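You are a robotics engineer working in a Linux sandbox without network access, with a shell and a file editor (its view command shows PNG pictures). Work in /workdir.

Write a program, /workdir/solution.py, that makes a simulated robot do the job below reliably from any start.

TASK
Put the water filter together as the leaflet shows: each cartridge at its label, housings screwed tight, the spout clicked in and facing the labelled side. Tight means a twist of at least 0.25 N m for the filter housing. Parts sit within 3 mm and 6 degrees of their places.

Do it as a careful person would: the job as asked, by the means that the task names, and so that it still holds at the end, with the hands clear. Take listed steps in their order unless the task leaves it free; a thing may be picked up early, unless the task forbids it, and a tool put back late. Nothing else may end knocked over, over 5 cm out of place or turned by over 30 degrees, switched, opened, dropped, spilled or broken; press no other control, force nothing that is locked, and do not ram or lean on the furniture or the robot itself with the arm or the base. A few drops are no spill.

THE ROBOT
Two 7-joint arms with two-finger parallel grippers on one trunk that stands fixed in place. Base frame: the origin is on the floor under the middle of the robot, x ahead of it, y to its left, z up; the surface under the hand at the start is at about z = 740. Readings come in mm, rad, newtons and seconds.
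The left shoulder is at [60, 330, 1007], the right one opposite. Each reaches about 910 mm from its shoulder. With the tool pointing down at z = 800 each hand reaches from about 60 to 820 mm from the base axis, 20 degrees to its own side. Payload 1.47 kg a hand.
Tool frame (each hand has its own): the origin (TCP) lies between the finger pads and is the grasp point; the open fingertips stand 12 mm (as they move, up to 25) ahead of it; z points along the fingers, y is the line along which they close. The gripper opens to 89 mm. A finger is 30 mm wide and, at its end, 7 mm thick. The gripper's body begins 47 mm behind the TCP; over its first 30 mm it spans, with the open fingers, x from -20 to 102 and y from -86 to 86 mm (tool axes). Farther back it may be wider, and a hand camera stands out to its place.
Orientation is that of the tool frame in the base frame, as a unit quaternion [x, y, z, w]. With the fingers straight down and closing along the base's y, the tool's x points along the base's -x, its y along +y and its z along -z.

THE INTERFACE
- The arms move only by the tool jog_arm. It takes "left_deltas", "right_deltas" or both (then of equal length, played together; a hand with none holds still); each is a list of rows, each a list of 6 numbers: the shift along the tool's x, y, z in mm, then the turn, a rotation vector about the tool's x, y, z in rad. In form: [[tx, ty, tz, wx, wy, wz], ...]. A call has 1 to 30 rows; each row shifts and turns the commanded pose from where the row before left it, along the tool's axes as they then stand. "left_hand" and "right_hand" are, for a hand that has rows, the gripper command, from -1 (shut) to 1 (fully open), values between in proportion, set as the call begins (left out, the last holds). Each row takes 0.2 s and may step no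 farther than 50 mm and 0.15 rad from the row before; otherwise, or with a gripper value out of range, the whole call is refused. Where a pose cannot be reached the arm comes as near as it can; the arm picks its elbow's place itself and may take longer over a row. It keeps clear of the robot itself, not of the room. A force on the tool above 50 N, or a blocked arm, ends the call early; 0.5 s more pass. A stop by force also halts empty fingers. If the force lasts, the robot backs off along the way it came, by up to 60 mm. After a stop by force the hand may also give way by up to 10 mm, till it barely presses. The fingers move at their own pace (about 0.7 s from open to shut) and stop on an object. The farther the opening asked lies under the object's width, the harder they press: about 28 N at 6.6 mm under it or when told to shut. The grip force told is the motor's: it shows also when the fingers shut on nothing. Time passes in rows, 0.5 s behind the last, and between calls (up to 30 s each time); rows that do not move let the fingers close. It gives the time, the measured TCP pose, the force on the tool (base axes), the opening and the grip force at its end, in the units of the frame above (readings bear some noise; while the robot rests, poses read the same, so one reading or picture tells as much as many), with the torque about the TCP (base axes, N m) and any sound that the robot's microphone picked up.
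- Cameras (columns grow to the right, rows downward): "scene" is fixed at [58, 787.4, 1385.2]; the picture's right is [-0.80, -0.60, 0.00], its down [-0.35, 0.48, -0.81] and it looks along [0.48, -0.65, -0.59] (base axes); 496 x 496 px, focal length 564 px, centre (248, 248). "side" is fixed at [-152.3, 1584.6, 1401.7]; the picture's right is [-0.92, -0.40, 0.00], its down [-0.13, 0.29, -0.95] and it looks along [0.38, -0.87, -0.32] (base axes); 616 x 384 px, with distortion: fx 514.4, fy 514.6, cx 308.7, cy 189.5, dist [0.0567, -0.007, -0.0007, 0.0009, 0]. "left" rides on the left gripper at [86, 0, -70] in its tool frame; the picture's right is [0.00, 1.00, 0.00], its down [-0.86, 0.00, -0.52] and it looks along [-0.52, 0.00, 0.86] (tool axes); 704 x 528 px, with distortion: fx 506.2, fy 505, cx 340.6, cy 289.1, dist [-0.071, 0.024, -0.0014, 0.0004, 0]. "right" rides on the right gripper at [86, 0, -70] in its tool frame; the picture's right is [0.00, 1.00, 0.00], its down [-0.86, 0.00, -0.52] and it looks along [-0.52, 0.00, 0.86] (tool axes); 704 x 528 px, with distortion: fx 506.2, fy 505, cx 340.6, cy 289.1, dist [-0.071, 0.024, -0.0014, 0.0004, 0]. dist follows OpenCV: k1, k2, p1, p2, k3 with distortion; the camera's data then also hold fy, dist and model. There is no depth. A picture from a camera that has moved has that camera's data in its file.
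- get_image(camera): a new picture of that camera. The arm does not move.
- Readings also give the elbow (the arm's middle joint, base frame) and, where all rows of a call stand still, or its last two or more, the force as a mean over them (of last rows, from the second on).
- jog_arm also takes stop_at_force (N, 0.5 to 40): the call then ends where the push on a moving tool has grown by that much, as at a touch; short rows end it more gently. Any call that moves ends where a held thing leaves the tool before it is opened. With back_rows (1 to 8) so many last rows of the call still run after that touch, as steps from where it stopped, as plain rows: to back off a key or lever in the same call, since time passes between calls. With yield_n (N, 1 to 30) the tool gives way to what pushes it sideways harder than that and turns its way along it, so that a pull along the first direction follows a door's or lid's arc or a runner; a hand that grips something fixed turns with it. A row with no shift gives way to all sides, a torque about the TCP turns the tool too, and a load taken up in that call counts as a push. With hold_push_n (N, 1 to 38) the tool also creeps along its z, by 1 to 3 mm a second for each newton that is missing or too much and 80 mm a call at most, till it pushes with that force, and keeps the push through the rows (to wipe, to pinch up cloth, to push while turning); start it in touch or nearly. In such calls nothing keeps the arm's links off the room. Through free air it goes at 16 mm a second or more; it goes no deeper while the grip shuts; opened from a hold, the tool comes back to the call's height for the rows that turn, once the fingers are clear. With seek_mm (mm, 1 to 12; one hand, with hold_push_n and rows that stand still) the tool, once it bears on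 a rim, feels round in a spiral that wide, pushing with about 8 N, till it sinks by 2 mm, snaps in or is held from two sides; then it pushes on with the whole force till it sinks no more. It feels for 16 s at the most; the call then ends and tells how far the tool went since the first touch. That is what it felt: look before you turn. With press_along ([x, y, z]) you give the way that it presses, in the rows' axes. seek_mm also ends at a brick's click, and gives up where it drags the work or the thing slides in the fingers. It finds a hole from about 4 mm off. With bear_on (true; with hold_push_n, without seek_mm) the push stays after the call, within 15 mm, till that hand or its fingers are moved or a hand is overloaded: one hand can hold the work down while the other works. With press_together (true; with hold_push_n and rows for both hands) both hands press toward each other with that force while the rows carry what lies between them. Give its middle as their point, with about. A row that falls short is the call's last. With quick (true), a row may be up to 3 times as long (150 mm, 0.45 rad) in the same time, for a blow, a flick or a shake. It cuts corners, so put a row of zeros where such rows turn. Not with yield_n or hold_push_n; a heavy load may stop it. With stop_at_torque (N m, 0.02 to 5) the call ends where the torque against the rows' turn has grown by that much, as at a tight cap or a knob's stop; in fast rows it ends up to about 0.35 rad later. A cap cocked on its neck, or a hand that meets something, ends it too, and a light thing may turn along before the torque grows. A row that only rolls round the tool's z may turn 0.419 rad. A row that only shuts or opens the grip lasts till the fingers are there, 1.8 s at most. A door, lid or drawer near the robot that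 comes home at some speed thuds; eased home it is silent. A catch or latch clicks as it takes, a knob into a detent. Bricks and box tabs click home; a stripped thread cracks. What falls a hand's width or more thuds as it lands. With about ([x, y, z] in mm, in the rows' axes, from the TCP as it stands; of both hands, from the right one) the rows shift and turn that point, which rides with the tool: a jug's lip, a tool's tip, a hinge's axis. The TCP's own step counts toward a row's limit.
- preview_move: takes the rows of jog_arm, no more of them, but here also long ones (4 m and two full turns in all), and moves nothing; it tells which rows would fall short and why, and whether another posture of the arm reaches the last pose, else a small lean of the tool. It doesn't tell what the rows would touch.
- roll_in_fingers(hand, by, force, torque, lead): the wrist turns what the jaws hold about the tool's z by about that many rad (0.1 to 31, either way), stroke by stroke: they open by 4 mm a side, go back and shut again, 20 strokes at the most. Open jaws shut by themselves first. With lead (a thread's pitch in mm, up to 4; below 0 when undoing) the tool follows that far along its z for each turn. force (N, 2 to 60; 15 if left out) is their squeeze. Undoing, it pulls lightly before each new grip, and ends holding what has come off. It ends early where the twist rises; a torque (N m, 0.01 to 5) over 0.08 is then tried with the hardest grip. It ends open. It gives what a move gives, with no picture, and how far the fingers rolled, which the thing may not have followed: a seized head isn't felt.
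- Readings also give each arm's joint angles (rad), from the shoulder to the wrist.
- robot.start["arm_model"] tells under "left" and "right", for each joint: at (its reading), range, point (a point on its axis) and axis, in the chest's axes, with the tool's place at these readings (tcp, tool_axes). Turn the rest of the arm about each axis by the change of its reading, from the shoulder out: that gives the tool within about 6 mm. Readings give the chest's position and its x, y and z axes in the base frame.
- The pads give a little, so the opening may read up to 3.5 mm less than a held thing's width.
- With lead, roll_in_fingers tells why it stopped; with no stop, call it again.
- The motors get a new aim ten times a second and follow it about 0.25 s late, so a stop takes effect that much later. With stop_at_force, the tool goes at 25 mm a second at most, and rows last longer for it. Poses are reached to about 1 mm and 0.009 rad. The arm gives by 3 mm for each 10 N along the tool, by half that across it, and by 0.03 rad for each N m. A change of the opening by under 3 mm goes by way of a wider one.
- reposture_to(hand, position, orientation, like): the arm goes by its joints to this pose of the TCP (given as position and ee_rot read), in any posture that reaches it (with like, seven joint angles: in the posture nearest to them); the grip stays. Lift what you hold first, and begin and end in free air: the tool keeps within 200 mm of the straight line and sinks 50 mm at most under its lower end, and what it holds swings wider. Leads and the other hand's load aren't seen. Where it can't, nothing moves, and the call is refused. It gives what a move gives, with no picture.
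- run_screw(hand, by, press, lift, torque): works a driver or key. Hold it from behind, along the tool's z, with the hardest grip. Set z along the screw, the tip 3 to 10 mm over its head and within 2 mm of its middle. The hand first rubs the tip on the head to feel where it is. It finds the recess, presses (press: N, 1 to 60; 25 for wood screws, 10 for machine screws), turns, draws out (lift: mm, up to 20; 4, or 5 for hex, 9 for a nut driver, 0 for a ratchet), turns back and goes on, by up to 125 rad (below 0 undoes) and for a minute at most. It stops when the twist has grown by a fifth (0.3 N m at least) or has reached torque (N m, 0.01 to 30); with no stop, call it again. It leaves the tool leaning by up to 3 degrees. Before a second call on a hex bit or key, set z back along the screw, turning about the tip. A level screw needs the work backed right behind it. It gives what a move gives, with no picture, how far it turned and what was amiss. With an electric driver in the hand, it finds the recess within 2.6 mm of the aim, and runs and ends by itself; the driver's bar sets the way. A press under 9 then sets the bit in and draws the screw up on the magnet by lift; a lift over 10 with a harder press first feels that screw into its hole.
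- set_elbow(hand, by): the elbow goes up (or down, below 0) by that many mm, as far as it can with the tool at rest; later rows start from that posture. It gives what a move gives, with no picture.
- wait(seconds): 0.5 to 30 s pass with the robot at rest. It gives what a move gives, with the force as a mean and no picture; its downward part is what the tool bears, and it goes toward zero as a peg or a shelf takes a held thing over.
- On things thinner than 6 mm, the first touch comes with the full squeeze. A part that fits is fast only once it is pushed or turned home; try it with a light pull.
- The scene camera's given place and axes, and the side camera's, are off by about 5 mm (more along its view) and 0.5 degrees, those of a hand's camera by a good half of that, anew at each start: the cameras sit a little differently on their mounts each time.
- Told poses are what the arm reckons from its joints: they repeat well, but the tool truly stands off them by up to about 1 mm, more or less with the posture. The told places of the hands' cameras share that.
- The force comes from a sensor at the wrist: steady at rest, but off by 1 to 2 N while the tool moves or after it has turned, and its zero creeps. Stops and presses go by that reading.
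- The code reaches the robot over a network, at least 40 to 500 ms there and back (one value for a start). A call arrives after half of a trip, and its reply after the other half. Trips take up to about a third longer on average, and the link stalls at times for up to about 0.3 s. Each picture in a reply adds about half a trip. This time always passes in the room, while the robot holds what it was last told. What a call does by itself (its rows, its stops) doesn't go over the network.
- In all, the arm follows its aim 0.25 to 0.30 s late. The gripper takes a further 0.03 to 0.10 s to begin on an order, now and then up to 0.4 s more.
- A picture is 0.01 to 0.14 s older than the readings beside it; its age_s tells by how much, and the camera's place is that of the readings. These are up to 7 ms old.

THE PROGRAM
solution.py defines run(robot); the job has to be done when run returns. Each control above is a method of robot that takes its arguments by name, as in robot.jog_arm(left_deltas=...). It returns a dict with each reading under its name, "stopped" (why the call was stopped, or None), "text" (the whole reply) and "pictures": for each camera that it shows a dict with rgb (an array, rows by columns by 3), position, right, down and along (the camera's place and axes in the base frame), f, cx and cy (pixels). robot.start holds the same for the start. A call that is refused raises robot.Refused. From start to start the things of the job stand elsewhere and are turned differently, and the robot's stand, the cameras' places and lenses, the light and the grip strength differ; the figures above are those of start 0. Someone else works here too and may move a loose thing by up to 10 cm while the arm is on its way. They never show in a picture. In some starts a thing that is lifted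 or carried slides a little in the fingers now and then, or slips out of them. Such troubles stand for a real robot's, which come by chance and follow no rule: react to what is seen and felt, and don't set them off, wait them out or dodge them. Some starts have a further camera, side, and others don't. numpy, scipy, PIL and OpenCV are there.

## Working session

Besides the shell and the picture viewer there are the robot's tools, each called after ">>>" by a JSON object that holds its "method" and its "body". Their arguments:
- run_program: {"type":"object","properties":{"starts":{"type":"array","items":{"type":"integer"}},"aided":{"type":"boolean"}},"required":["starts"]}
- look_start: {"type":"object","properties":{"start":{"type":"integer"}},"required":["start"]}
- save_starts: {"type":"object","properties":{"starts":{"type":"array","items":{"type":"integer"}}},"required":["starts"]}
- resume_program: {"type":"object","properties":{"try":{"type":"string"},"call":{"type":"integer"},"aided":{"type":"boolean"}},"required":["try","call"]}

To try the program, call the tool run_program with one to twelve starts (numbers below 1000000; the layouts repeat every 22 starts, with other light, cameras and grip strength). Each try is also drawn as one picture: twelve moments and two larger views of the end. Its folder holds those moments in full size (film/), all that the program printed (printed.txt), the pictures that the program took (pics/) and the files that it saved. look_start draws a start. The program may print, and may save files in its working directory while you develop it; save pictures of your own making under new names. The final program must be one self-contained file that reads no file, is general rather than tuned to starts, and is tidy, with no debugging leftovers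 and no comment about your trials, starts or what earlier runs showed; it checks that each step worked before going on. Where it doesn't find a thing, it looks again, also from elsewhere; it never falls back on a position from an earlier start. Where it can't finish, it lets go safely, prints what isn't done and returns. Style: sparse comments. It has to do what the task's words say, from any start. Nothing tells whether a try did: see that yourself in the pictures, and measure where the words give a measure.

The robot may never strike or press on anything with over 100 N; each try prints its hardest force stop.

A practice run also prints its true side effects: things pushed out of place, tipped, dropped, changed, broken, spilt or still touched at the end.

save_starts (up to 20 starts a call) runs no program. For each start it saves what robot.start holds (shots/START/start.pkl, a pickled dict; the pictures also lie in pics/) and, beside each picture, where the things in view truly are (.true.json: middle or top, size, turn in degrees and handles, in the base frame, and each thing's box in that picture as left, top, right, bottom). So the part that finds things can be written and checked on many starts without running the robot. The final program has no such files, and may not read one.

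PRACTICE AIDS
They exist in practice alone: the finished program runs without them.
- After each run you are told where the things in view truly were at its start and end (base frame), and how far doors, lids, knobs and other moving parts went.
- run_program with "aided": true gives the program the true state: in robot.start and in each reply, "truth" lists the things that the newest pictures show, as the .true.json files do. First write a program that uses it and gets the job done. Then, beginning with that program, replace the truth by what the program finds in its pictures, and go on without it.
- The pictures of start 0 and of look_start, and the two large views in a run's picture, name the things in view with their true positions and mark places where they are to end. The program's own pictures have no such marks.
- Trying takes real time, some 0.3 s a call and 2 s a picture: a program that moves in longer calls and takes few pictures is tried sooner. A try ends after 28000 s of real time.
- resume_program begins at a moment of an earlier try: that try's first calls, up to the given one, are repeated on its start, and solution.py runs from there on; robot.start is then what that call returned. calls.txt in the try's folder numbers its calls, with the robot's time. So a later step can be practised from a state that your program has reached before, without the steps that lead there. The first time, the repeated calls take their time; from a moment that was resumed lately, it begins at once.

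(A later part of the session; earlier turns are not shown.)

View /workdir/runs/019_start41/film.png

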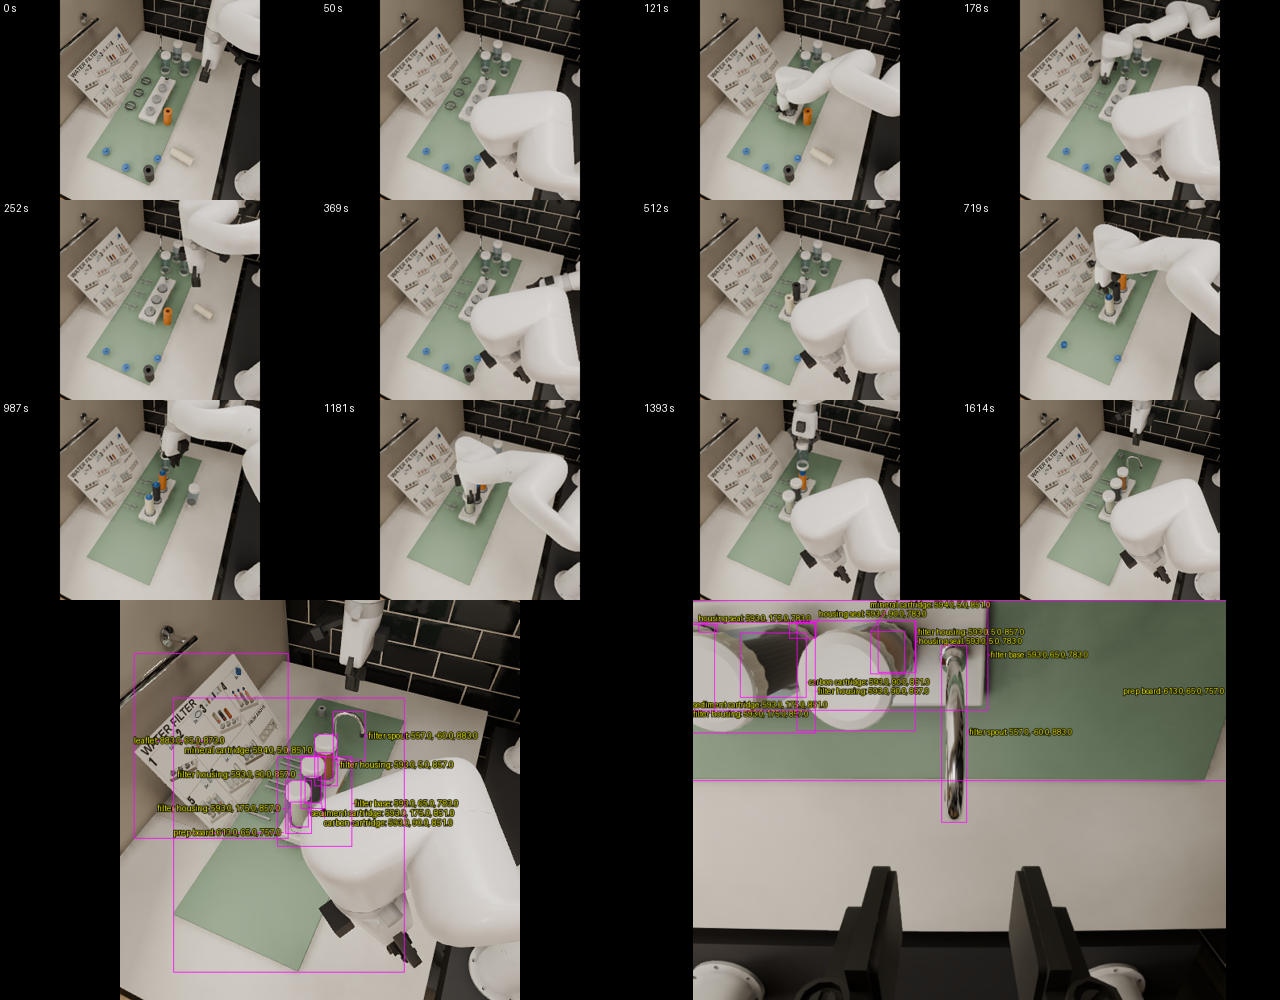

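```bash
cd /workdir && for r in 36 35 24 28 41 43; do echo == $r; ./lg 019_start$r 0 9999 190 | grep -E "spou" | grep -v -E "near|perform|insert|pick|in_place spout|examine spout" | cut -c1-130; done
```

```text
== 36
27 find spout 1/1 37s [722.2 -282.2 851.6] err [-0 -0.3 -1.] tilt 2 yaw -160.0;
449 fit#144 examine spou ok 58/59 mv [0.1 0.2 1.1] tilt 2.0 yaw -247.8 err [0.4 0.8 0.8] tilt 2 yaw -158.0
449 fit#145 examine spou ok 59/59 mv [-0 0 0.] tilt 2.0 yaw -247.8 err [0.4 0.7 0.9] tilt 2 yaw -158.0
452 fit#146 part spou ok 62/61 mv [-0.8 3 -0.1] tilt 2.0 yaw -248.4 err [-0.3 3.8 0.8] tilt 2 yaw -158.0
455 fit#147 part spou ok 62/62 mv [0.1 0.1 -0.1] tilt 2.1 yaw -248.7 err [-0.2 4 0.6] tilt 2 yaw -158.0
461 fit#148 load spou 61/73 mv [1.2 -1.7 -7.2] tilt 1.1 err [-1.7 1.3 -6.7] tilt 1 yaw -90.0
464 fit#150 load spou 79/79 mv [0.1 -0.2 0.2] tilt 0.3 err [-2 0.4 -7.] tilt 1 yaw -90.0
468 fit#152 load spou 78/77 mv [-0.4 0.1 0.1] tilt 0.1 err [-2 0.5 -6.5] tilt 1 yaw -90.0
474 fit#155 in_place spou ok 49 mv [-0.5 0 -0.5] yaw -179.9 err [-1.2 0.2 -0.7] yaw -90.0
== 35
28 find spout 1/1 26s [722 -330.9 851.4] err [-0.2 0.9 -1.5] tilt 2 yaw -160.0;
386 fit#131 examine spou ok 61/61 mv [-0.2 -0.6 0.5] tilt 2.1 yaw -247.8 err [0.5 1 0.] tilt 2 yaw -158.0
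386 fit#132 examine spou ok 61/61 mv [-0 -0 0.] tilt 2.1 yaw -247.8 err [0.5 1 0.] tilt 2 yaw -158.0
389 fit#133 part spou ok 60/58 mv [-1.1 2.5 -0.1] tilt 2.2 yaw -248.0 err [-0.6 3.6 -0.1] tilt 2 yaw -158.0
392 fit#134 part spou ok 59/59 mv [0.1 0.2 -0.] tilt 2.2 yaw -248.4 err [-0.4 4 -0.2] tilt 2 yaw -158.0
398 fit#135 load spou 44/76 mv [2.7 -1.1 -1.] tilt 0.9 err [-1.7 -0 -1.3] tilt 1 yaw -90.0
401 fit#137 load spou 82/82 mv [0.1 0 -0.1] tilt 0.2 err [-1.3 0.4 -1.1] tilt 1 yaw -90.0
411 fit#140 in_place spou ok 57 mv [0 0.7 -0.8] yaw -179.9 err [-0.4 0.2 -0.9] yaw -90.0
== 24
28 find spout 1/1 35s [724.4 -331.2 850.4] err [2.6 0.8 -1.7] tilt 2 yaw -160.0;
326 fit#112 examine spou ok 49/52 mv [0.1 0.6 0.5] tilt 1.3 yaw -250.4 err [3.2 1.9 -0.4] tilt 2 yaw -158.0
326 fit#113 examine spou ok 49/49 mv [0 -0 0.] tilt 1.4 yaw -250.4 err [3.2 1.9 -0.4] tilt 2 yaw -158.0
329 fit#114 part spou ok 60/62 mv [-1 1.1 -0.1] tilt 1.4 yaw -248.7 err [1 2.6 -0.5] tilt 2 yaw -158.0
332 fit#115 part spou ok 62/64 mv [-0.2 0 -0.6] tilt 1.4 yaw -247.8 err [0.3 2.4 -1.1] tilt 2 yaw -158.0
338 fit#116 load spou 80/79 mv [3.3 -0.3 -0.1] tilt 1.3 err [-0.8 1.9 -2.9] tilt 1 yaw -90.0
341 fit#118 load spou 81/80 mv [0.3 0.2 0.2] tilt 0.4 err [-0 1.3 -2.5] tilt 1 yaw -90.0
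350 fit#121 in_place spou ok 58 mv [-0.7 0 -0.] yaw -180.0 err [2.4 2.4 1.2] yaw -90.0
== 28
27 find spout 1/1 33s [722.6 -281.3 851.] err [-0 0.4 -1.5] tilt 2 yaw -160.0;
345 fit#108 survey spou ok 61/62 mv [0.6 -0.4 0.6] tilt 2.1 yaw -247.8 err [0.1 1.2 -0.2] tilt 2 yaw -158.0
392 fit#123 examine spou ok 57/57 mv [0.5 0.6 0.8] tilt 2.0 yaw -247.7 err [0.9 1.4 0.7] tilt 2 yaw -158.0
392 fit#124 examine spou ok 57/57 mv [0 0 0.] tilt 2.0 yaw -247.7 err [0.9 1.4 0.7] tilt 2 yaw -158.0
395 fit#125 part spou ok 67/65 mv [-0.8 2.4 -0.1] tilt 2.0 yaw -247.8 err [-0 3.9 0.6] tilt 2 yaw -158.0
398 fit#126 part spou ok 67/69 mv [0 -0.1 -0.2] tilt 2.0 yaw -247.7 err [-0.4 3.7 0.4] tilt 2 yaw -158.0
404 fit#127 load spou 68/72 mv [2.8 -2 -0.3] tilt 1.4 err [-2.2 1.1 -1.4] tilt 1 yaw -90.0
407 fit#129 load spou 79/82 mv [0.5 -0.4 -0.2] tilt 0.2 err [-1.7 1.5 -1.2] tilt 2 yaw -91.0
416 fit#132 in_place spou ok 56 mv [-0.2 0.1 -0.2] yaw -179.9 err [-0.3 0.9 -0.1] yaw -90.0
== 41
26 find spout 1/1 39s [720.9 -283.1 850.4] err [-1.1 -1.2 -2.5] tilt 2 yaw -160.0;
134 fit#37 survey spou ok 60/60 mv [0.3 -0.3 -0.1] tilt 2.5 yaw -250.2 err [-1.3 -1.2 -2.8] tilt 2 yaw -160.0
246 fit#71 survey spou ok 60/61 mv [-0.1 0.3 -0.] tilt 2.4 yaw -250.0 err [-0.4 -1 -2.8] tilt 2 yaw -160.0
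307 fit#89 survey spou ok 62/59 mv [0.2 -0.6 -0.3] tilt 2.6 yaw -249.6 err [-0.2 -1.3 -3.2] tilt 2 yaw -160.0
484 fit#137 survey spou ok 57/57 mv [0.1 0.1 -0.2] tilt 2.6 yaw -249.8 err [-0.4 -1.2 -3.4] tilt 2 yaw -159.0
599 fit#176 examine spou ok 53/53 mv [0.7 2.9 0.6] tilt 1.5 yaw -248.2 err [1 -0.3 -1.] tilt 2 yaw -158.0
599 fit#177 examine spou ok 52/52 mv [-0 0.1 -0.] tilt 1.5 yaw -248.1 err [1 -0.3 -1.] tilt 2 yaw -158.0
602 fit#178 part spou ok 69/69 mv [-0.7 1.7 -0.1] tilt 1.6 yaw -247.7 err [-0.1 1.3 -1.2] tilt 2 yaw -158.0
605 fit#179 part spou ok 64/63 mv [0 0.1 -0.3] tilt 1.6 yaw -247.9 err [-0 1.6 -1.5] tilt 2 yaw -158.0
611 fit#180 load spou 79/77 mv [2.8 0 -0.2] tilt 1.3 err [-1.4 -0.6 -2.9] tilt 1 yaw -90.0
614 fit#182 load spou 87/88 mv [0.1 -0.4 -0.] tilt 0.2 err [-1.2 -0 -3.1] tilt 1 yaw -90.0
622 fit#185 in_place spou ok 54 mv [-0.4 0.2 -0.9] yaw -180.0 err [0.1 0.7 -1.4] yaw -90.0
== 43
28 find spout 1/1 29s [723.1 -183 851.8] err [0.6 -1.2 -0.5] tilt 2 yaw -160.0;
345 fit#121 examine spou ok 55/54 mv [1.1 -0.2 1.4] tilt 2.2 yaw -247.5 err [1.3 -1 1.1] tilt 2 yaw -158.0
345 fit#122 examine spou ok 55/55 mv [0.1 -0 0.1] tilt 2.3 yaw -247.5 err [1.3 -1 1.2] tilt 2 yaw -158.0
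348 fit#123 part spou ok 65/67 mv [-0.6 1.1 -0.3] tilt 2.2 yaw -247.7 err [1 0.2 0.9] tilt 2 yaw -158.0
351 fit#124 part spou ok 71/72 mv [-0.3 -0.2 -0.2] tilt 2.4 yaw -247.9 err [0.8 0.2 0.6] tilt 2 yaw -158.0
357 fit#125 load spou 77/77 mv [-0.9 0.7 -0.] tilt 0.7 err [-0.9 -0 0.3] tilt 1 yaw -90.0
360 fit#127 load spou 86/85 mv [-0 -0.3 -0.] tilt 0.2 err [-0.5 -0.6 0.3] tilt 1 yaw -90.0
368 fit#130 in_place spou ok 57 mv [-0.5 0.3 -0.5] yaw -179.9 err [-0.2 0.4 -0.6] yaw -90.0
```

>>> {"method": "run_program", "body": {"starts": [44,45,47,48,49,51,52,53,54,55,56,59], "aided": true}}

```text
start 44: the program did not end by itself; ended at 54 s after 27 calls; force stops 0; side effects: none; picture: runs/020_start44/film.png
truly, at the start (base frame, mm): housing seal middle [718.0, 215.0, 758.0], turned -90.0 degrees; sediment cartridge middle [581.0, 413.0, 800.0], turned -54.0 degrees; cartridge bung middle [735.0, 326.0, 763.0], turned 127.0 degrees; housing seal middle [718.0, 115.0, 758.0], turned -90.0 degrees; carbon cartridge middle [378.0, 422.0, 760.0], turned 89.0 degrees; cartridge bung middle [440.0, 507.0, 755.0], turned -57.0 degrees; housing seal middle [718.0, 15.0, 758.0], turned -90.0 degrees; mineral cartridge middle [538.0, 333.0, 800.0], turned -113.0 degrees; cartridge bung middle [672.0, 412.0, 763.0], turned -19.0 degrees; filter housing middle [380.0, -70.0, 770.0], turned 90.0 degrees; filter housing middle [557.0, -215.0, 820.0], turned -130.0 degrees; filter housing middle [616.0, -103.0, 820.0], turned 83.0 degrees; filter spout middle [710.0, -198.0, 852.0], turned -160.0 degrees; filter base middle [593.0, 115.0, 783.0], turned -90.0 degrees; prep board middle [613.0, 115.0, 757.0], turned -90.0 degrees
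truly, at the end (base frame, mm): housing seal middle [718.0, 215.0, 758.0], turned -90.0 degrees; sediment cartridge middle [581.0, 413.0, 800.0], turned -54.0 degrees; cartridge bung middle [735.0, 326.0, 763.0], turned 127.0 degrees; housing seal middle [718.0, 115.0, 758.0], turned -90.0 degrees; carbon cartridge middle [378.0, 422.0, 760.0], turned 89.0 degrees; cartridge bung middle [440.0, 507.0, 755.0], turned -57.0 degrees; housing seal middle [718.0, 15.0, 758.0], turned -90.0 degrees; mineral cartridge middle [538.0, 333.0, 800.0], turned -113.0 degrees; cartridge bung middle [672.0, 412.0, 763.0], turned -19.0 degrees; filter housing middle [380.0, -70.0, 770.0], turned 90.0 degrees; filter housing middle [557.0, -215.0, 820.0], turned -130.0 degrees; filter housing middle [616.0, -103.0, 820.0], turned 83.0 degrees; filter spout middle [710.0, -198.0, 852.0], turned -160.0 degrees

start 45: the program ran to its end; ended at 1121 s after 409 calls; force stops 0; side effects: none; picture: runs/020_start45/film.png
truly, at the start (base frame, mm): housing seal middle [718.0, 165.0, 758.0], turned -90.0 degrees; sediment cartridge middle [341.0, 369.0, 792.0], turned 127.0 degrees; cartridge bung middle [501.0, 1.0, 763.0], turned 98.0 degrees; housing seal middle [718.0, 65.0, 758.0], turned -90.0 degrees; carbon cartridge middle [348.0, 483.0, 792.0], turned 168.0 degrees; cartridge bung middle [642.0, 535.0, 755.0], turned 130.0 degrees; housing seal middle [718.0, -35.0, 758.0], turned -90.0 degrees; mineral cartridge middle [298.0, 150.0, 792.0], turned -135.0 degrees; cartridge bung middle [629.0, 377.0, 763.0], turned 82.0 degrees; filter housing middle [373.0, -217.0, 770.0], turned -89.0 degrees; filter housing middle [581.0, -296.0, 820.0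], turned -170.0 degrees; filter housing middle [601.0, -173.0, 820.0], turned -15.0 degrees; filter spout middle [710.0, -248.0, 852.0], turned -160.0 degrees; filter base middle [593.0, 65.0, 783.0], turned -90.0 degrees; prep board middle [613.0, 65.0, 757.0], turned -90.0 degrees
truly, at the end (base frame, mm): housing seal middle [593.0, 176.0, 783.0], turned -29.0 degrees; sediment cartridge middle [593.0, 176.0, 851.0], turned 142.0 degrees; cartridge bung middle [593.0, 6.0, 907.0], turned -156.0 degrees; housing seal middle [593.0, 6.0, 783.0], turned -10.0 degrees; carbon cartridge middle [593.0, 91.0, 851.0], turned 62.0 degrees; cartridge bung middle [593.0, 176.0, 907.0], turned 100.0 degrees; housing seal middle [593.0, 91.0, 783.0], turned -52.0 degrees; mineral cartridge middle [593.0, 6.0, 851.0], turned 75.0 degrees; cartridge bung middle [593.0, 91.0, 907.0], turned 51.0 degrees; filter housing middle [593.0, 6.0, 857.0], turned 26.0 degrees; filter housing middle [593.0, 91.0, 857.0], turned 169.0 degrees; filter housing middle [593.0, 176.0, 857.0], turned -21.0 degrees; filter spout middle [557.0, -59.0, 883.0], turned -90.0 degrees; filter base middle [593.0, 66.0, 783.0], turned -90.0 degrees; prep board middle [613.0, 65.0, 757.0], turned -90.0 degrees; leaflet middle [883.0, 65.0, 873.0], turned -90.0 degrees
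The filter is assembled.
t 1120 cpu 249 calls 409 wall 100

start 47: the program did not end by itself; ended at 52 s after 28 calls; force stops 0; side effects: none; picture: runs/020_start47/film.png
truly, at the start (base frame, mm): housing seal middle [718.0, 265.0, 758.0], turned -90.0 degrees; sediment cartridge middle [352.0, 450.0, 792.0], turned -124.0 degrees; cartridge bung middle [528.0, 488.0, 763.0], turned -64.0 degrees; housing seal middle [718.0, 165.0, 758.0], turned -90.0 degrees; carbon cartridge middle [508.0, 592.0, 800.0], turned -74.0 degrees; cartridge bung middle [488.0, 255.0, 763.0], turned -35.0 degrees; housing seal middle [718.0, 65.0, 758.0], turned -90.0 degrees; mineral cartridge middle [539.0, 399.0, 800.0], turned -70.0 degrees; cartridge bung middle [709.0, 435.0, 763.0], turned 91.0 degrees; filter housing middle [499.0, -92.0, 820.0], turned 169.0 degrees; filter housing middle [611.0, -217.0, 820.0], turned 105.0 degrees; filter housing middle [690.0, -31.0, 820.0], turned 167.0 degrees; filter spout middle [710.0, -148.0, 852.0], turned -160.0 degrees; filter base middle [593.0, 165.0, 783.0], turned -90.0 degrees; prep board middle [613.0, 165.0, 757.0], turned -90.0 degrees
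truly, at the end (base frame, mm): housing seal middle [718.0, 265.0, 758.0], turned -90.0 degrees; sediment cartridge middle [352.0, 450.0, 792.0], turned -124.0 degrees; cartridge bung middle [528.0, 488.0, 763.0], turned -64.0 degrees; housing seal middle [718.0, 165.0, 758.0], turned -90.0 degrees; carbon cartridge middle [508.0, 592.0, 800.0], turned -74.0 degrees; cartridge bung middle [488.0, 255.0, 763.0], turned -35.0 degrees; housing seal middle [718.0, 65.0, 758.0], turned -90.0 degrees; mineral cartridge middle [539.0, 399.0, 800.0], turned -70.0 degrees; cartridge bung middle [709.0, 435.0, 763.0], turned 91.0 degrees; filter housing middle [499.0, -92.0, 820.0], turned 169.0 degrees; filter housing middle [611.0, -217.0, 820.0], turned 105.0 degrees; filter housing middle [690.0, -31.0, 820.0], turned 167.0 degrees; filter spout middle [710.0, -148.0, 852.0], turned -160.0 degrees

start 48: the program did not end by itself; ended at 55 s after 31 calls; force stops 0; side effects: none; picture: runs/020_start48/film.png
truly, at the start (base frame, mm): housing seal middle [718.0, 215.0, 758.0], turned -90.0 degrees; sediment cartridge middle [581.0, 404.0, 800.0], turned 117.0 degrees; cartridge bung middle [511.0, 233.0, 763.0], turned -17.0 degrees; housing seal middle [718.0, 115.0, 758.0], turned -90.0 degrees; carbon cartridge middle [348.0, 483.0, 792.0], turned 13.0 degrees; cartridge bung middle [384.0, 423.0, 755.0], turned -100.0 degrees; housing seal middle [718.0, 15.0, 758.0], turned -90.0 degrees; mineral cartridge middle [349.0, 275.0, 792.0], turned 75.0 degrees; cartridge bung middle [545.0, 319.0, 763.0], turned 96.0 degrees; filter housing middle [467.0, -3.0, 820.0], turned 171.0 degrees; filter housing middle [554.0, -201.0, 820.0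], turned -70.0 degrees; filter housing middle [616.0, -102.0, 820.0], turned -13.0 degrees; filter spout middle [710.0, -198.0, 852.0], turned -160.0 degrees; filter base middle [593.0, 115.0, 783.0], turned -90.0 degrees; prep board middle [613.0, 115.0, 757.0], turned -90.0 degrees; leaflet middle [883.0, 115.0, 873.0], turned -90.0 degrees
truly, at the end (base frame, mm): housing seal middle [718.0, 215.0, 758.0], turned -90.0 degrees; sediment cartridge middle [581.0, 404.0, 800.0], turned 117.0 degrees; cartridge bung middle [511.0, 233.0, 763.0], turned -17.0 degrees; housing seal middle [718.0, 115.0, 758.0], turned -90.0 degrees; carbon cartridge middle [348.0, 483.0, 792.0], turned 13.0 degrees; cartridge bung middle [384.0, 423.0, 755.0], turned -100.0 degrees; housing seal middle [718.0, 15.0, 758.0], turned -90.0 degrees; mineral cartridge middle [349.0, 275.0, 792.0], turned 75.0 degrees; cartridge bung middle [545.0, 319.0, 763.0], turned 96.0 degrees; filter housing middle [467.0, -3.0, 820.0], turned 171.0 degrees; filter housing middle [554.0, -201.0, 820.0], turned -70.0 degrees; filter housing middle [616.0, -102.0, 820.0], turned -13.0 degrees; filter spout middle [710.0, -198.0, 852.0], turned -160.0 degrees

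start 49: the program ran to its end; ended at 261 s after 117 calls; force stops 0; side effects: none; picture: runs/020_start49/film.png
truly, at the start (base frame, mm): housing seal middle [718.0, 165.0, 758.0], turned -90.0 degrees; sediment cartridge middle [357.0, 319.0, 792.0], turned 36.0 degrees; cartridge bung middle [469.0, 219.0, 763.0], turned 146.0 degrees; housing seal middle [718.0, 65.0, 758.0], turned -90.0 degrees; carbon cartridge middle [628.0, 560.0, 792.0], turned -45.0 degrees; cartridge bung middle [751.0, 228.0, 763.0], turned 95.0 degrees; housing seal middle [718.0, -35.0, 758.0], turned -90.0 degrees; mineral cartridge middle [462.0, 297.0, 800.0], turned -143.0 degrees; cartridge bung middle [687.0, 257.0, 763.0], turned -132.0 degrees; filter housing middle [350.0, -61.0, 812.0], turned 116.0 degrees; filter housing middle [563.0, -311.0, 820.0], turned -113.0 degrees; filter housing middle [622.0, -203.0, 820.0], turned -23.0 degrees; filter spout middle [710.0, -248.0, 852.0], turned -160.0 degrees; filter base middle [593.0, 65.0, 783.0], turned -90.0 degrees; prep board middle [613.0, 65.0, 757.0], turned -90.0 degrees
truly, at the end (base frame, mm): housing seal middle [720.0, 161.0, 758.0], turned -91.0 degrees; sediment cartridge middle [357.0, 319.0, 792.0], turned 36.0 degrees; cartridge bung middle [469.0, 219.0, 763.0], turned 146.0 degrees; housing seal middle [718.0, 65.0, 758.0], turned -90.0 degrees; carbon cartridge middle [628.0, 560.0, 792.0], turned -45.0 degrees; cartridge bung middle [751.0, 228.0, 763.0], turned 95.0 degrees; housing seal middle [718.0, -35.0, 758.0], turned -90.0 degrees; mineral cartridge middle [462.0, 297.0, 800.0], turned -143.0 degrees; cartridge bung middle [687.0, 257.0, 763.0], turned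 -132.0 degrees; filter housing middle [350.0, -61.0, 812.0], turned 116.0 degrees; filter housing middle [563.0, -311.0, 820.0], turned -113.0 degrees; filter housing middle [622.0, -203.0, 820.0], turned -23.0 degrees; filter spout middle [710.0, -248.0, 852.0], turned -160.0 degrees; filter base middle [593.0, 65.0, 783.0], turned -90.0 degrees; leaflet middle [883.0, 65.0, 873.0], turned -90.0 degrees; prep board middle [613.0, 65.0, 757.0], turned -90.0 degrees
seal at place 1: the seal is not properly in the fingers
seal at place 1: the seal is not properly in the fingers
seal at place 1: the seal is not properly in the fingers
Not done: seal at place 1, seal at place 2, seal at place 3, sediment cartridge at place 1, carbon cartridge at place 2, mineral cartridge at place 3, bung at place 1, bung at place 2, bung at place 3, housing at place 1, housing at place 2, housing at place 3, spout
t 261 cpu 210 calls 117 wall 97

start 51: the program did not end by itself; ended at 55 s after 28 calls; force stops 0; side effects: none; picture: runs/020_start51/film.png
truly, at the start (base frame, mm): housing seal middle [718.0, 65.0, 758.0], turned -90.0 degrees; sediment cartridge middle [354.0, 107.0, 792.0], turned -132.0 degrees; cartridge bung middle [615.0, 242.0, 763.0], turned 51.0 degrees; housing seal middle [718.0, -35.0, 758.0], turned -90.0 degrees; carbon cartridge middle [540.0, 261.0, 800.0], turned 140.0 degrees; cartridge bung middle [456.0, 2.0, 763.0], turned 168.0 degrees; housing seal middle [718.0, -135.0, 758.0], turned -90.0 degrees; mineral cartridge middle [494.0, 113.0, 800.0], turned -75.0 degrees; cartridge bung middle [394.0, 322.0, 755.0], turned -39.0 degrees; filter housing middle [458.0, -248.0, 820.0], turned -134.0 degrees; filter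 housing middle [583.0, -448.0, 820.0], turned -13.0 degrees; filter housing middle [643.0, -265.0, 820.0], turned -90.0 degrees; filter spout middle [710.0, -348.0, 852.0], turned -160.0 degrees; filter base middle [593.0, -35.0, 783.0], turned -90.0 degrees; prep board middle [613.0, -35.0, 757.0], turned -90.0 degrees
truly, at the end (base frame, mm): housing seal middle [718.0, 65.0, 758.0], turned -90.0 degrees; sediment cartridge middle [354.0, 107.0, 792.0], turned -132.0 degrees; cartridge bung middle [615.0, 242.0, 763.0], turned 51.0 degrees; housing seal middle [718.0, -35.0, 758.0], turned -90.0 degrees; carbon cartridge middle [540.0, 261.0, 800.0], turned 140.0 degrees; cartridge bung middle [456.0, 2.0, 763.0], turned 168.0 degrees; housing seal middle [718.0, -135.0, 758.0], turned -90.0 degrees; mineral cartridge middle [494.0, 113.0, 800.0], turned -75.0 degrees; cartridge bung middle [394.0, 322.0, 755.0], turned -39.0 degrees; filter housing middle [458.0, -248.0, 820.0], turned -134.0 degrees; filter housing middle [583.0, -448.0, 820.0], turned -13.0 degrees; filter housing middle [643.0, -265.0, 820.0], turned -90.0 degrees; filter spout middle [710.0, -348.0, 852.0], turned -160.0 degrees; sugar pot middle [405.0, 717.0, 766.0], turned -125.0 degrees; filter base middle [593.0, -35.0, 783.0], turned -90.0 degrees

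start 52: the program ran to its end; ended at 1626 s after 715 calls; force stops 0; side effects: none; picture: runs/020_start52/film.png
truly, at the start (base frame, mm): housing seal middle [718.0, 165.0, 758.0], turned -90.0 degrees; sediment cartridge middle [375.0, 315.0, 760.0], turned 90.0 degrees; cartridge bung middle [660.0, 416.0, 763.0], turned 178.0 degrees; housing seal middle [718.0, 65.0, 758.0], turned -90.0 degrees; carbon cartridge middle [529.0, 359.0, 800.0], turned 50.0 degrees; cartridge bung middle [729.0, 323.0, 763.0], turned -143.0 degrees; housing seal middle [718.0, -35.0, 758.0], turned -90.0 degrees; mineral cartridge middle [461.0, 210.0, 800.0], turned -166.0 degrees; cartridge bung middle [369.0, 446.0, 755.0], turned 137.0 degrees; filter housing middle [488.0, -213.0, 820.0], turned -4.0 degrees; filter housing middle [513.0, -334.0, 820.0], turned 26.0 degrees; filter housing middle [615.0, -187.0, 820.0], turned 15.0 degrees; filter spout middle [710.0, -248.0, 852.0], turned -160.0 degrees; filter base middle [593.0, 65.0, 783.0], turned -90.0 degrees; prep board middle [613.0, 65.0, 757.0], turned -90.0 degrees
truly, at the end (base frame, mm): housing seal middle [593.0, 176.0, 783.0], turned 114.0 degrees; sediment cartridge middle [593.0, 175.0, 851.0], turned 120.0 degrees; cartridge bung middle [593.0, 90.0, 907.0], turned 133.0 degrees; housing seal middle [593.0, 5.0, 783.0], turned -165.0 degrees; carbon cartridge middle [594.0, 90.0, 851.0], turned -26.0 degrees; cartridge bung middle [593.0, 175.0, 907.0], turned -158.0 degrees; housing seal middle [593.0, 90.0, 783.0], turned -54.0 degrees; mineral cartridge middle [594.0, 5.0, 851.0], turned 89.0 degrees; cartridge bung middle [594.0, 5.0, 907.0], turned 107.0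 degrees; filter housing middle [593.0, 90.0, 857.0], turned -47.0 degrees; filter housing middle [593.0, 5.0, 857.0], turned 112.0 degrees; filter housing middle [593.0, 175.0, 857.0], turned 9.0 degrees; filter spout middle [557.0, -60.0, 883.0], turned -90.0 degrees; filter base middle [593.0, 65.0, 783.0], turned -90.0 degrees; prep board middle [613.0, 65.0, 757.0], turned -90.0 degrees; leaflet middle [883.0, 65.0, 873.0], turned -90.0 degrees
sediment cartridge at place 1: no sediment cartridge is in reach
housing at place 3: the right arm did not get where it was sent (stopped in row 5 (right hand): the held thing left the tool; the commanded pose is now the measured one)
The filter is assembled.
t 1626 cpu 492 calls 715 wall 85

start 53: the program did not end by itself; ended at 53 s after 28 calls; force stops 0; side effects: none; picture: runs/020_start53/film.png
truly, at the start (base frame, mm): housing seal middle [718.0, 165.0, 758.0], turned -90.0 degrees; sediment cartridge middle [546.0, 308.0, 800.0], turned -79.0 degrees; cartridge bung middle [454.0, 547.0, 755.0], turned 149.0 degrees; housing seal middle [718.0, 65.0, 758.0], turned -90.0 degrees; carbon cartridge middle [536.0, 429.0, 800.0], turned 16.0 degrees; cartridge bung middle [654.0, 373.0, 763.0], turned 30.0 degrees; housing seal middle [718.0, -35.0, 758.0], turned -90.0 degrees; mineral cartridge middle [409.0, 182.0, 792.0], turned 119.0 degrees; cartridge bung middle [648.0, 476.0, 763.0], turned 41.0 degrees; filter housing middle [474.0, -152.0, 820.0], turned -33.0 degrees; filter housing middle [555.0, -284.0, 820.0], turned -57.0 degrees; filter housing middle [605.0, -161.0, 820.0], turned -2.0 degrees; filter spout middle [710.0, -248.0, 852.0], turned -160.0 degrees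; filter base middle [593.0, 65.0, 783.0], turned -90.0 degrees; prep board middle [613.0, 65.0, 757.0], turned -90.0 degrees
truly, at the end (base frame, mm): housing seal middle [718.0, 165.0, 758.0], turned -90.0 degrees; sediment cartridge middle [546.0, 308.0, 800.0], turned -79.0 degrees; cartridge bung middle [454.0, 547.0, 755.0], turned 149.0 degrees; housing seal middle [718.0, 65.0, 758.0], turned -90.0 degrees; carbon cartridge middle [536.0, 429.0, 800.0], turned 16.0 degrees; cartridge bung middle [654.0, 373.0, 763.0], turned 30.0 degrees; housing seal middle [718.0, -35.0, 758.0], turned -90.0 degrees; mineral cartridge middle [409.0, 182.0, 792.0], turned 119.0 degrees; cartridge bung middle [648.0, 476.0, 763.0], turned 41.0 degrees; filter housing middle [474.0, -152.0, 820.0], turned -33.0 degrees; filter housing middle [555.0, -284.0, 820.0], turned -57.0 degrees; filter housing middle [605.0, -161.0, 820.0], turned -2.0 degrees; filter spout middle [710.0, -248.0, 852.0], turned -160.0 degrees

start 54: the program ran to its end; ended at 1059 s after 407 calls; force stops 0; side effects: none; picture: runs/020_start54/film.png
truly, at the start (base frame, mm): housing seal middle [718.0, 115.0, 758.0], turned -90.0 degrees; sediment cartridge middle [391.0, 261.0, 792.0], turned 39.0 degrees; cartridge bung middle [688.0, 307.0, 763.0], turned -25.0 degrees; housing seal middle [718.0, 15.0, 758.0], turned -90.0 degrees; carbon cartridge middle [467.0, 390.0, 800.0], turned 167.0 degrees; cartridge bung middle [636.0, 456.0, 755.0], turned -156.0 degrees; housing seal middle [718.0, -85.0, 758.0], turned -90.0 degrees; mineral cartridge middle [392.0, 168.0, 792.0], turned 79.0 degrees; cartridge bung middle [631.0, 401.0, 763.0], turned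 -5.0 degrees; filter housing middle [373.0, -226.0, 770.0], turned -91.0 degrees; filter housing middle [583.0, -352.0, 820.0], turned 119.0 degrees; filter housing middle [628.0, -195.0, 820.0], turned 140.0 degrees; filter spout middle [710.0, -298.0, 852.0], turned -160.0 degrees; filter base middle [593.0, 15.0, 783.0], turned -90.0 degrees; prep board middle [613.0, 15.0, 757.0], turned -90.0 degrees
truly, at the end (base frame, mm): housing seal middle [593.0, 125.0, 783.0], turned 174.0 degrees; sediment cartridge middle [593.0, 125.0, 851.0], turned -81.0 degrees; cartridge bung middle [593.0, 125.0, 907.0], turned -40.0 degrees; housing seal middle [593.0, -45.0, 783.0], turned 147.0 degrees; carbon cartridge middle [593.0, 40.0, 851.0], turned 77.0 degrees; cartridge bung middle [593.0, -45.0, 907.0], turned 160.0 degrees; housing seal middle [593.0, 40.0, 783.0], turned -95.0 degrees; mineral cartridge middle [593.0, -45.0, 851.0], turned -61.0 degrees; cartridge bung middle [593.0, 40.0, 907.0], turned -128.0 degrees; filter housing middle [593.0, -45.0, 857.0], turned 117.0 degrees; filter housing middle [593.0, 125.0, 857.0], turned 75.0 degrees; filter housing middle [593.0, 40.0, 857.0], turned -78.0 degrees; filter spout middle [557.0, -110.0, 883.0], turned -90.0 degrees; filter base middle [593.0, 15.0, 783.0], turned -90.0 degrees; prep board middle [613.0, 15.0, 757.0], turned -90.0 degrees; leaflet middle [883.0, 15.0, 873.0], turned -90.0 degrees
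The filter is assembled.
t 1059 cpu 288 calls 407 wall 113

start 55: the program did not end by itself; ended at 64 s after 28 calls; force stops 0; side effects: none; picture: runs/020_start55/film.png
truly, at the start (base frame, mm): housing seal middle [718.0, 65.0, 758.0], turned -90.0 degrees; sediment cartridge middle [531.0, 237.0, 800.0], turned 88.0 degrees; cartridge bung middle [676.0, 162.0, 763.0], turned 153.0 degrees; housing seal middle [718.0, -35.0, 758.0], turned -90.0 degrees; carbon cartridge middle [466.0, 385.0, 800.0], turned 173.0 degrees; cartridge bung middle [672.0, 273.0, 763.0], turned 119.0 degrees; housing seal middle [718.0, -135.0, 758.0], turned -90.0 degrees; mineral cartridge middle [497.0, 150.0, 800.0], turned 29.0 degrees; cartridge bung middle [594.0, 442.0, 755.0], turned -81.0 degrees; filter housing middle [489.0, -313.0, 820.0], turned -65.0 degrees; filter housing middle [593.0, -400.0, 820.0], turned 159.0 degrees; filter housing middle [611.0, -244.0, 820.0], turned -146.0 degrees; filter spout middle [710.0, -348.0, 852.0], turned -160.0 degrees; filter base middle [593.0, -35.0, 783.0], turned -90.0 degrees; prep board middle [613.0, -35.0, 757.0], turned -90.0 degrees
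truly, at the end (base frame, mm): housing seal middle [718.0, 65.0, 758.0], turned -90.0 degrees; sediment cartridge middle [531.0, 237.0, 800.0], turned 88.0 degrees; cartridge bung middle [676.0, 162.0, 763.0], turned 153.0 degrees; housing seal middle [718.0, -35.0, 758.0], turned -90.0 degrees; carbon cartridge middle [466.0, 385.0, 800.0], turned 173.0 degrees; cartridge bung middle [672.0, 273.0, 763.0], turned 119.0 degrees; housing seal middle [718.0, -135.0, 758.0], turned -90.0 degrees; mineral cartridge middle [497.0, 150.0, 800.0], turned 29.0 degrees; cartridge bung middle [594.0, 442.0, 755.0], turned -81.0 degrees; filter housing middle [489.0, -313.0, 820.0], turned -65.0 degrees; filter housing middle [593.0, -400.0, 820.0], turned 159.0 degrees; filter housing middle [611.0, -244.0, 820.0], turned -146.0 degrees; filter spout middle [710.0, -348.0, 852.0], turned -160.0 degrees

start 56: the program ran to its end; ended at 1050 s after 403 calls; force stops 0; side effects: none; picture: runs/020_start56/film.png
truly, at the start (base frame, mm): housing seal middle [718.0, 165.0, 758.0], turned -90.0 degrees; sediment cartridge middle [318.0, 167.0, 792.0], turned 160.0 degrees; cartridge bung middle [576.0, 365.0, 763.0], turned -173.0 degrees; housing seal middle [718.0, 65.0, 758.0], turned -90.0 degrees; carbon cartridge middle [348.0, 334.0, 792.0], turned -161.0 degrees; cartridge bung middle [689.0, 326.0, 763.0], turned 66.0 degrees; housing seal middle [718.0, -35.0, 758.0], turned -90.0 degrees; mineral cartridge middle [504.0, 202.0, 800.0], turned -3.0 degrees; cartridge bung middle [661.0, 573.0, 755.0], turned 33.0 degrees; filter housing middle [376.0, -23.0, 770.0], turned 85.0 degrees; filter housing middle [527.0, -214.0, 820.0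], turned 90.0 degrees; filter housing middle [612.0, -167.0, 820.0], turned 88.0 degrees; filter spout middle [710.0, -248.0, 852.0], turned -160.0 degrees; filter base middle [593.0, 65.0, 783.0], turned -90.0 degrees; prep board middle [613.0, 65.0, 757.0], turned -90.0 degrees
truly, at the end (base frame, mm): housing seal middle [595.0, 176.0, 783.0], turned -157.0 degrees; sediment cartridge middle [595.0, 176.0, 851.0], turned 173.0 degrees; cartridge bung middle [589.0, 6.0, 907.0], turned 155.0 degrees; housing seal middle [592.0, 91.0, 783.0], turned 151.0 degrees; carbon cartridge middle [592.0, 91.0, 851.0], turned 122.0 degrees; cartridge bung middle [595.0, 176.0, 907.0], turned 50.0 degrees; housing seal middle [589.0, 6.0, 783.0], turned -25.0 degrees; mineral cartridge middle [589.0, 6.0, 851.0], turned -110.0 degrees; cartridge bung middle [592.0, 91.0, 907.0], turned -14.0 degrees; filter housing middle [589.0, 6.0, 857.0], turned 17.0 degrees; filter housing middle [592.0, 91.0, 857.0], turned 61.0 degrees; filter housing middle [595.0, 176.0, 857.0], turned 92.0 degrees; filter spout middle [551.0, -58.0, 883.0], turned -92.0 degrees; filter base middle [591.0, 66.0, 783.0], turned -92.0 degrees; prep board middle [613.0, 65.0, 757.0], turned -90.0 degrees; leaflet middle [883.0, 65.0, 873.0], turned -90.0 degrees
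The filter is assembled.
t 1050 cpu 291 calls 403 wall 95

start 59: the program ran to its end; ended at 1458 s after 602 calls; force stops 0; side effects: none; picture: runs/020_start59/film.png
truly, at the start (base frame, mm): housing seal middle [718.0, 165.0, 758.0], turned -90.0 degrees; sediment cartridge middle [486.0, 293.0, 800.0], turned 96.0 degrees; cartridge bung middle [575.0, 402.0, 763.0], turned 114.0 degrees; housing seal middle [718.0, 65.0, 758.0], turned -90.0 degrees; carbon cartridge middle [680.0, 348.0, 800.0], turned -132.0 degrees; cartridge bung middle [676.0, 453.0, 763.0], turned -47.0 degrees; housing seal middle [718.0, -35.0, 758.0], turned -90.0 degrees; mineral cartridge middle [468.0, 215.0, 800.0], turned 57.0 degrees; cartridge bung middle [398.0, 321.0, 755.0], turned 11.0 degrees; filter housing middle [352.0, -234.0, 769.0], turned 96.0 degrees; filter housing middle [611.0, -330.0, 820.0], turned -33.0 degrees; filter housing middle [643.0, -165.0, 820.0], turned -90.0 degrees; filter spout middle [710.0, -248.0, 852.0], turned -160.0 degrees; filter base middle [593.0, 65.0, 783.0], turned -90.0 degrees; prep board middle [613.0, 65.0, 757.0], turned -90.0 degrees
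truly, at the end (base frame, mm): housing seal middle [593.0, 175.0, 783.0], turned -53.0 degrees; sediment cartridge middle [592.0, 175.0, 851.0], turned 0.0 degrees; cartridge bung middle [593.0, 90.0, 907.0], turned 69.0 degrees; housing seal middle [593.0, 90.0, 783.0], turned -90.0 degrees; carbon cartridge middle [593.0, 90.0, 851.0], turned 152.0 degrees; cartridge bung middle [593.0, 174.0, 907.0], turned -77.0 degrees; housing seal middle [593.0, 5.0, 783.0], turned -24.0 degrees; mineral cartridge middle [593.0, 4.0, 851.0], turned -52.0 degrees; cartridge bung middle [592.0, 4.0, 907.0], turned -36.0 degrees; filter housing middle [593.0, 175.0, 857.0], turned 40.0 degrees; filter housing middle [593.0, 90.0, 857.0], turned -74.0 degrees; filter housing middle [593.0, 5.0, 857.0], turned 33.0 degrees; filter spout middle [557.0, -60.0, 883.0], turned -90.0 degrees; filter base middle [593.0, 65.0, 783.0], turned -90.0 degrees; prep board middle [613.0, 65.0, 757.0], turned -90.0 degrees; leaflet middle [883.0, 65.0, 873.0], turned -90.0 degrees
seal at place 2: the seal at place 2 is not seen in place
seal at place 3: a seal is no longer where it was seen
seal at place 3: the seal is not properly in the fingers
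housing at place 1: the housing is not properly in the fingers
The filter is assembled.
t 1458 cpu 471 calls 602 wall 111
```

```bash
cd /workdir; ls -la --time-style=full-iso runs/020_start44 runs/020_start47 runs/020_start55| cut -c1-120; for r in 44 47 48 51 53 55; do echo == $r; cat runs/020_start$r/printed.txt; tail -2 runs/020_start$r/log.txt | cut -c1-100; done; free -m; nproc; cat /sys/fs/cgroup/memory.max /sys/fs/cgroup/memory.events /sys/fs/cgroup/memory.peak 2>/dev/null; dmesg 2>/dev/null | tail -5
```

```text
runs/020_start44:
total 888
drwxr-xr-x  4 agent agent   4096 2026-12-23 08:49:40.279650717 +0000 .
drwxr-xr-x 54 agent agent   4096 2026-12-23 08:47:57.907655314 +0000 ..
-rw-r--r--  1 agent agent    503 1970-01-01 00:00:00.000000000 +0000 calls.txt
drwxr-xr-x  2 agent agent   4096 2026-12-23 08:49:40.116458018 +0000 film
-rw-r--r--  1 agent agent 796003 1970-01-01 00:00:00.000000000 +0000 film.png
-rw-r--r--  1 agent agent    306 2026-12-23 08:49:15.855651814 +0000 log.txt
drwxr-xr-x  2 agent agent   4096 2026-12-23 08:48:49.030127770 +0000 pics
-rw-r--r--  1 agent agent      0 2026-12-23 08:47:13.581926811 +0000 printed.txt
-rw-r--r--  1 agent agent  85325 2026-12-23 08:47:12.806183917 +0000 solution.py

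runs/020_start47:
total 896
drwxr-xr-x  4 agent agent   4096 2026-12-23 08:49:49.771650291 +0000 .
drwxr-xr-x 54 agent agent   4096 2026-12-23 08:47:57.907655314 +0000 ..
-rw-r--r--  1 agent agent    526 1970-01-01 00:00:00.000000000 +0000 calls.txt
drwxr-xr-x  2 agent agent   4096 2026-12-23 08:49:49.387650308 +0000 film
-rw-r--r--  1 agent agent 805812 1970-01-01 00:00:00.000000000 +0000 film.png
-rw-r--r--  1 agent agent    402 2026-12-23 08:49:20.607651600 +0000 log.txt
drwxr-xr-x  2 agent agent   4096 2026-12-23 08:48:50.796434884 +0000 pics
-rw-r--r--  1 agent agent      0 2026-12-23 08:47:14.050278589 +0000 printed.txt
-rw-r--r--  1 agent agent  85325 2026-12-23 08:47:13.693731363 +0000 solution.py

runs/020_start55:
total 944
drwxr-xr-x  4 agent agent   4096 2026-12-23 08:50:12.351649277 +0000 .
drwxr-xr-x 54 agent agent   4096 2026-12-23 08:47:57.907655314 +0000 ..
-rw-r--r--  1 agent agent    526 1970-01-01 00:00:00.000000000 +0000 calls.txt
drwxr-xr-x  2 agent agent   4096 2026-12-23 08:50:12.079649289 +0000 film
-rw-r--r--  1 agent agent 855811 1970-01-01 00:00:00.000000000 +0000 film.png
-rw-r--r--  1 agent agent    575 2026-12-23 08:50:03.435649677 +0000 log.txt
drwxr-xr-x  2 agent agent   4096 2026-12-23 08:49:02.760959225 +0000 pics
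-rw-r--r--  1 agent agent      0 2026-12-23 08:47:14.214717842 +0000 printed.txt
-rw-r--r--  1 agent agent  85325 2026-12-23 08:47:13.867084317 +0000 solution.py
== 44
[4 21s]   . reposture_to r [365.8, -140.7, 1076.4] op 88.7 F [0.3, 0.2, -0.2] M [-3.  4.  0.]   
[27 54s]  fit#0 survey base ok 65/65 mv [ 4.2  4.3 -0.1] tilt 0.0 yaw -90.0 no truth
== 47
[6 24s]  . reposture_to r [379.1, -96.8, 1134.5] op 88.7 F [0.8, 1.2, 0.1] M [-17.  12.   0.]   
[28 52s]  fit#0 survey base ok 56/57 mv [ 0.8 -1.1  1.2] tilt 0.0 yaw -90.0 no truth
== 48
[31 54s]  fit#0 survey base ok 66/66 mv [ 2.8 -1.3  0.3] tilt 0.0 yaw -90.1 no truth
[31 54s]  find bung 3/3 4s [386.3 423.4 752.6] err [ 2.3  0.4 -1.4] tilt 0; [511.7 233.3 761.1] err 
== 51
[28 55s]  fit#0 survey base ok 66/66 mv [ 2.6 -0.6  0.1] tilt 0.0 yaw -90.0 err [0.3 0.6 0.1] tilt 0
[28 55s]  find bung 3/3 4s [616.1 243.8 761.3] err [ 1.1  1.8 -0.7] tilt 0; [457.4   2.8 761.6] err 
== 53
[28 53s]  fit#0 survey base ok 51/51 mv [-2.6 -0.3  0.2] tilt 0.0 yaw -90.2 no truth
[28 53s]  find bung 3/3 5s [458.  545.5 753.8] err [ 4.  -1.5 -0.2] tilt 0; [650.7 475.1 761.9] err 
== 55
[28 63s]  fit#0 survey base ok 75/75 mv [ 0.5  6.2 -0. ] tilt 0.0 yaw -90.0 no truth
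[28 63s]  find bung 3/3 7s [591.4 442.8 753.6] err [-2.6  0.8 -0.4] tilt 0; [675.4 164.6 761.3] err 
               total        used        free      shared  buff/cache   available
Mem:            3984         334        3636          13         237        3650
Swap:              0           0           0
2
```

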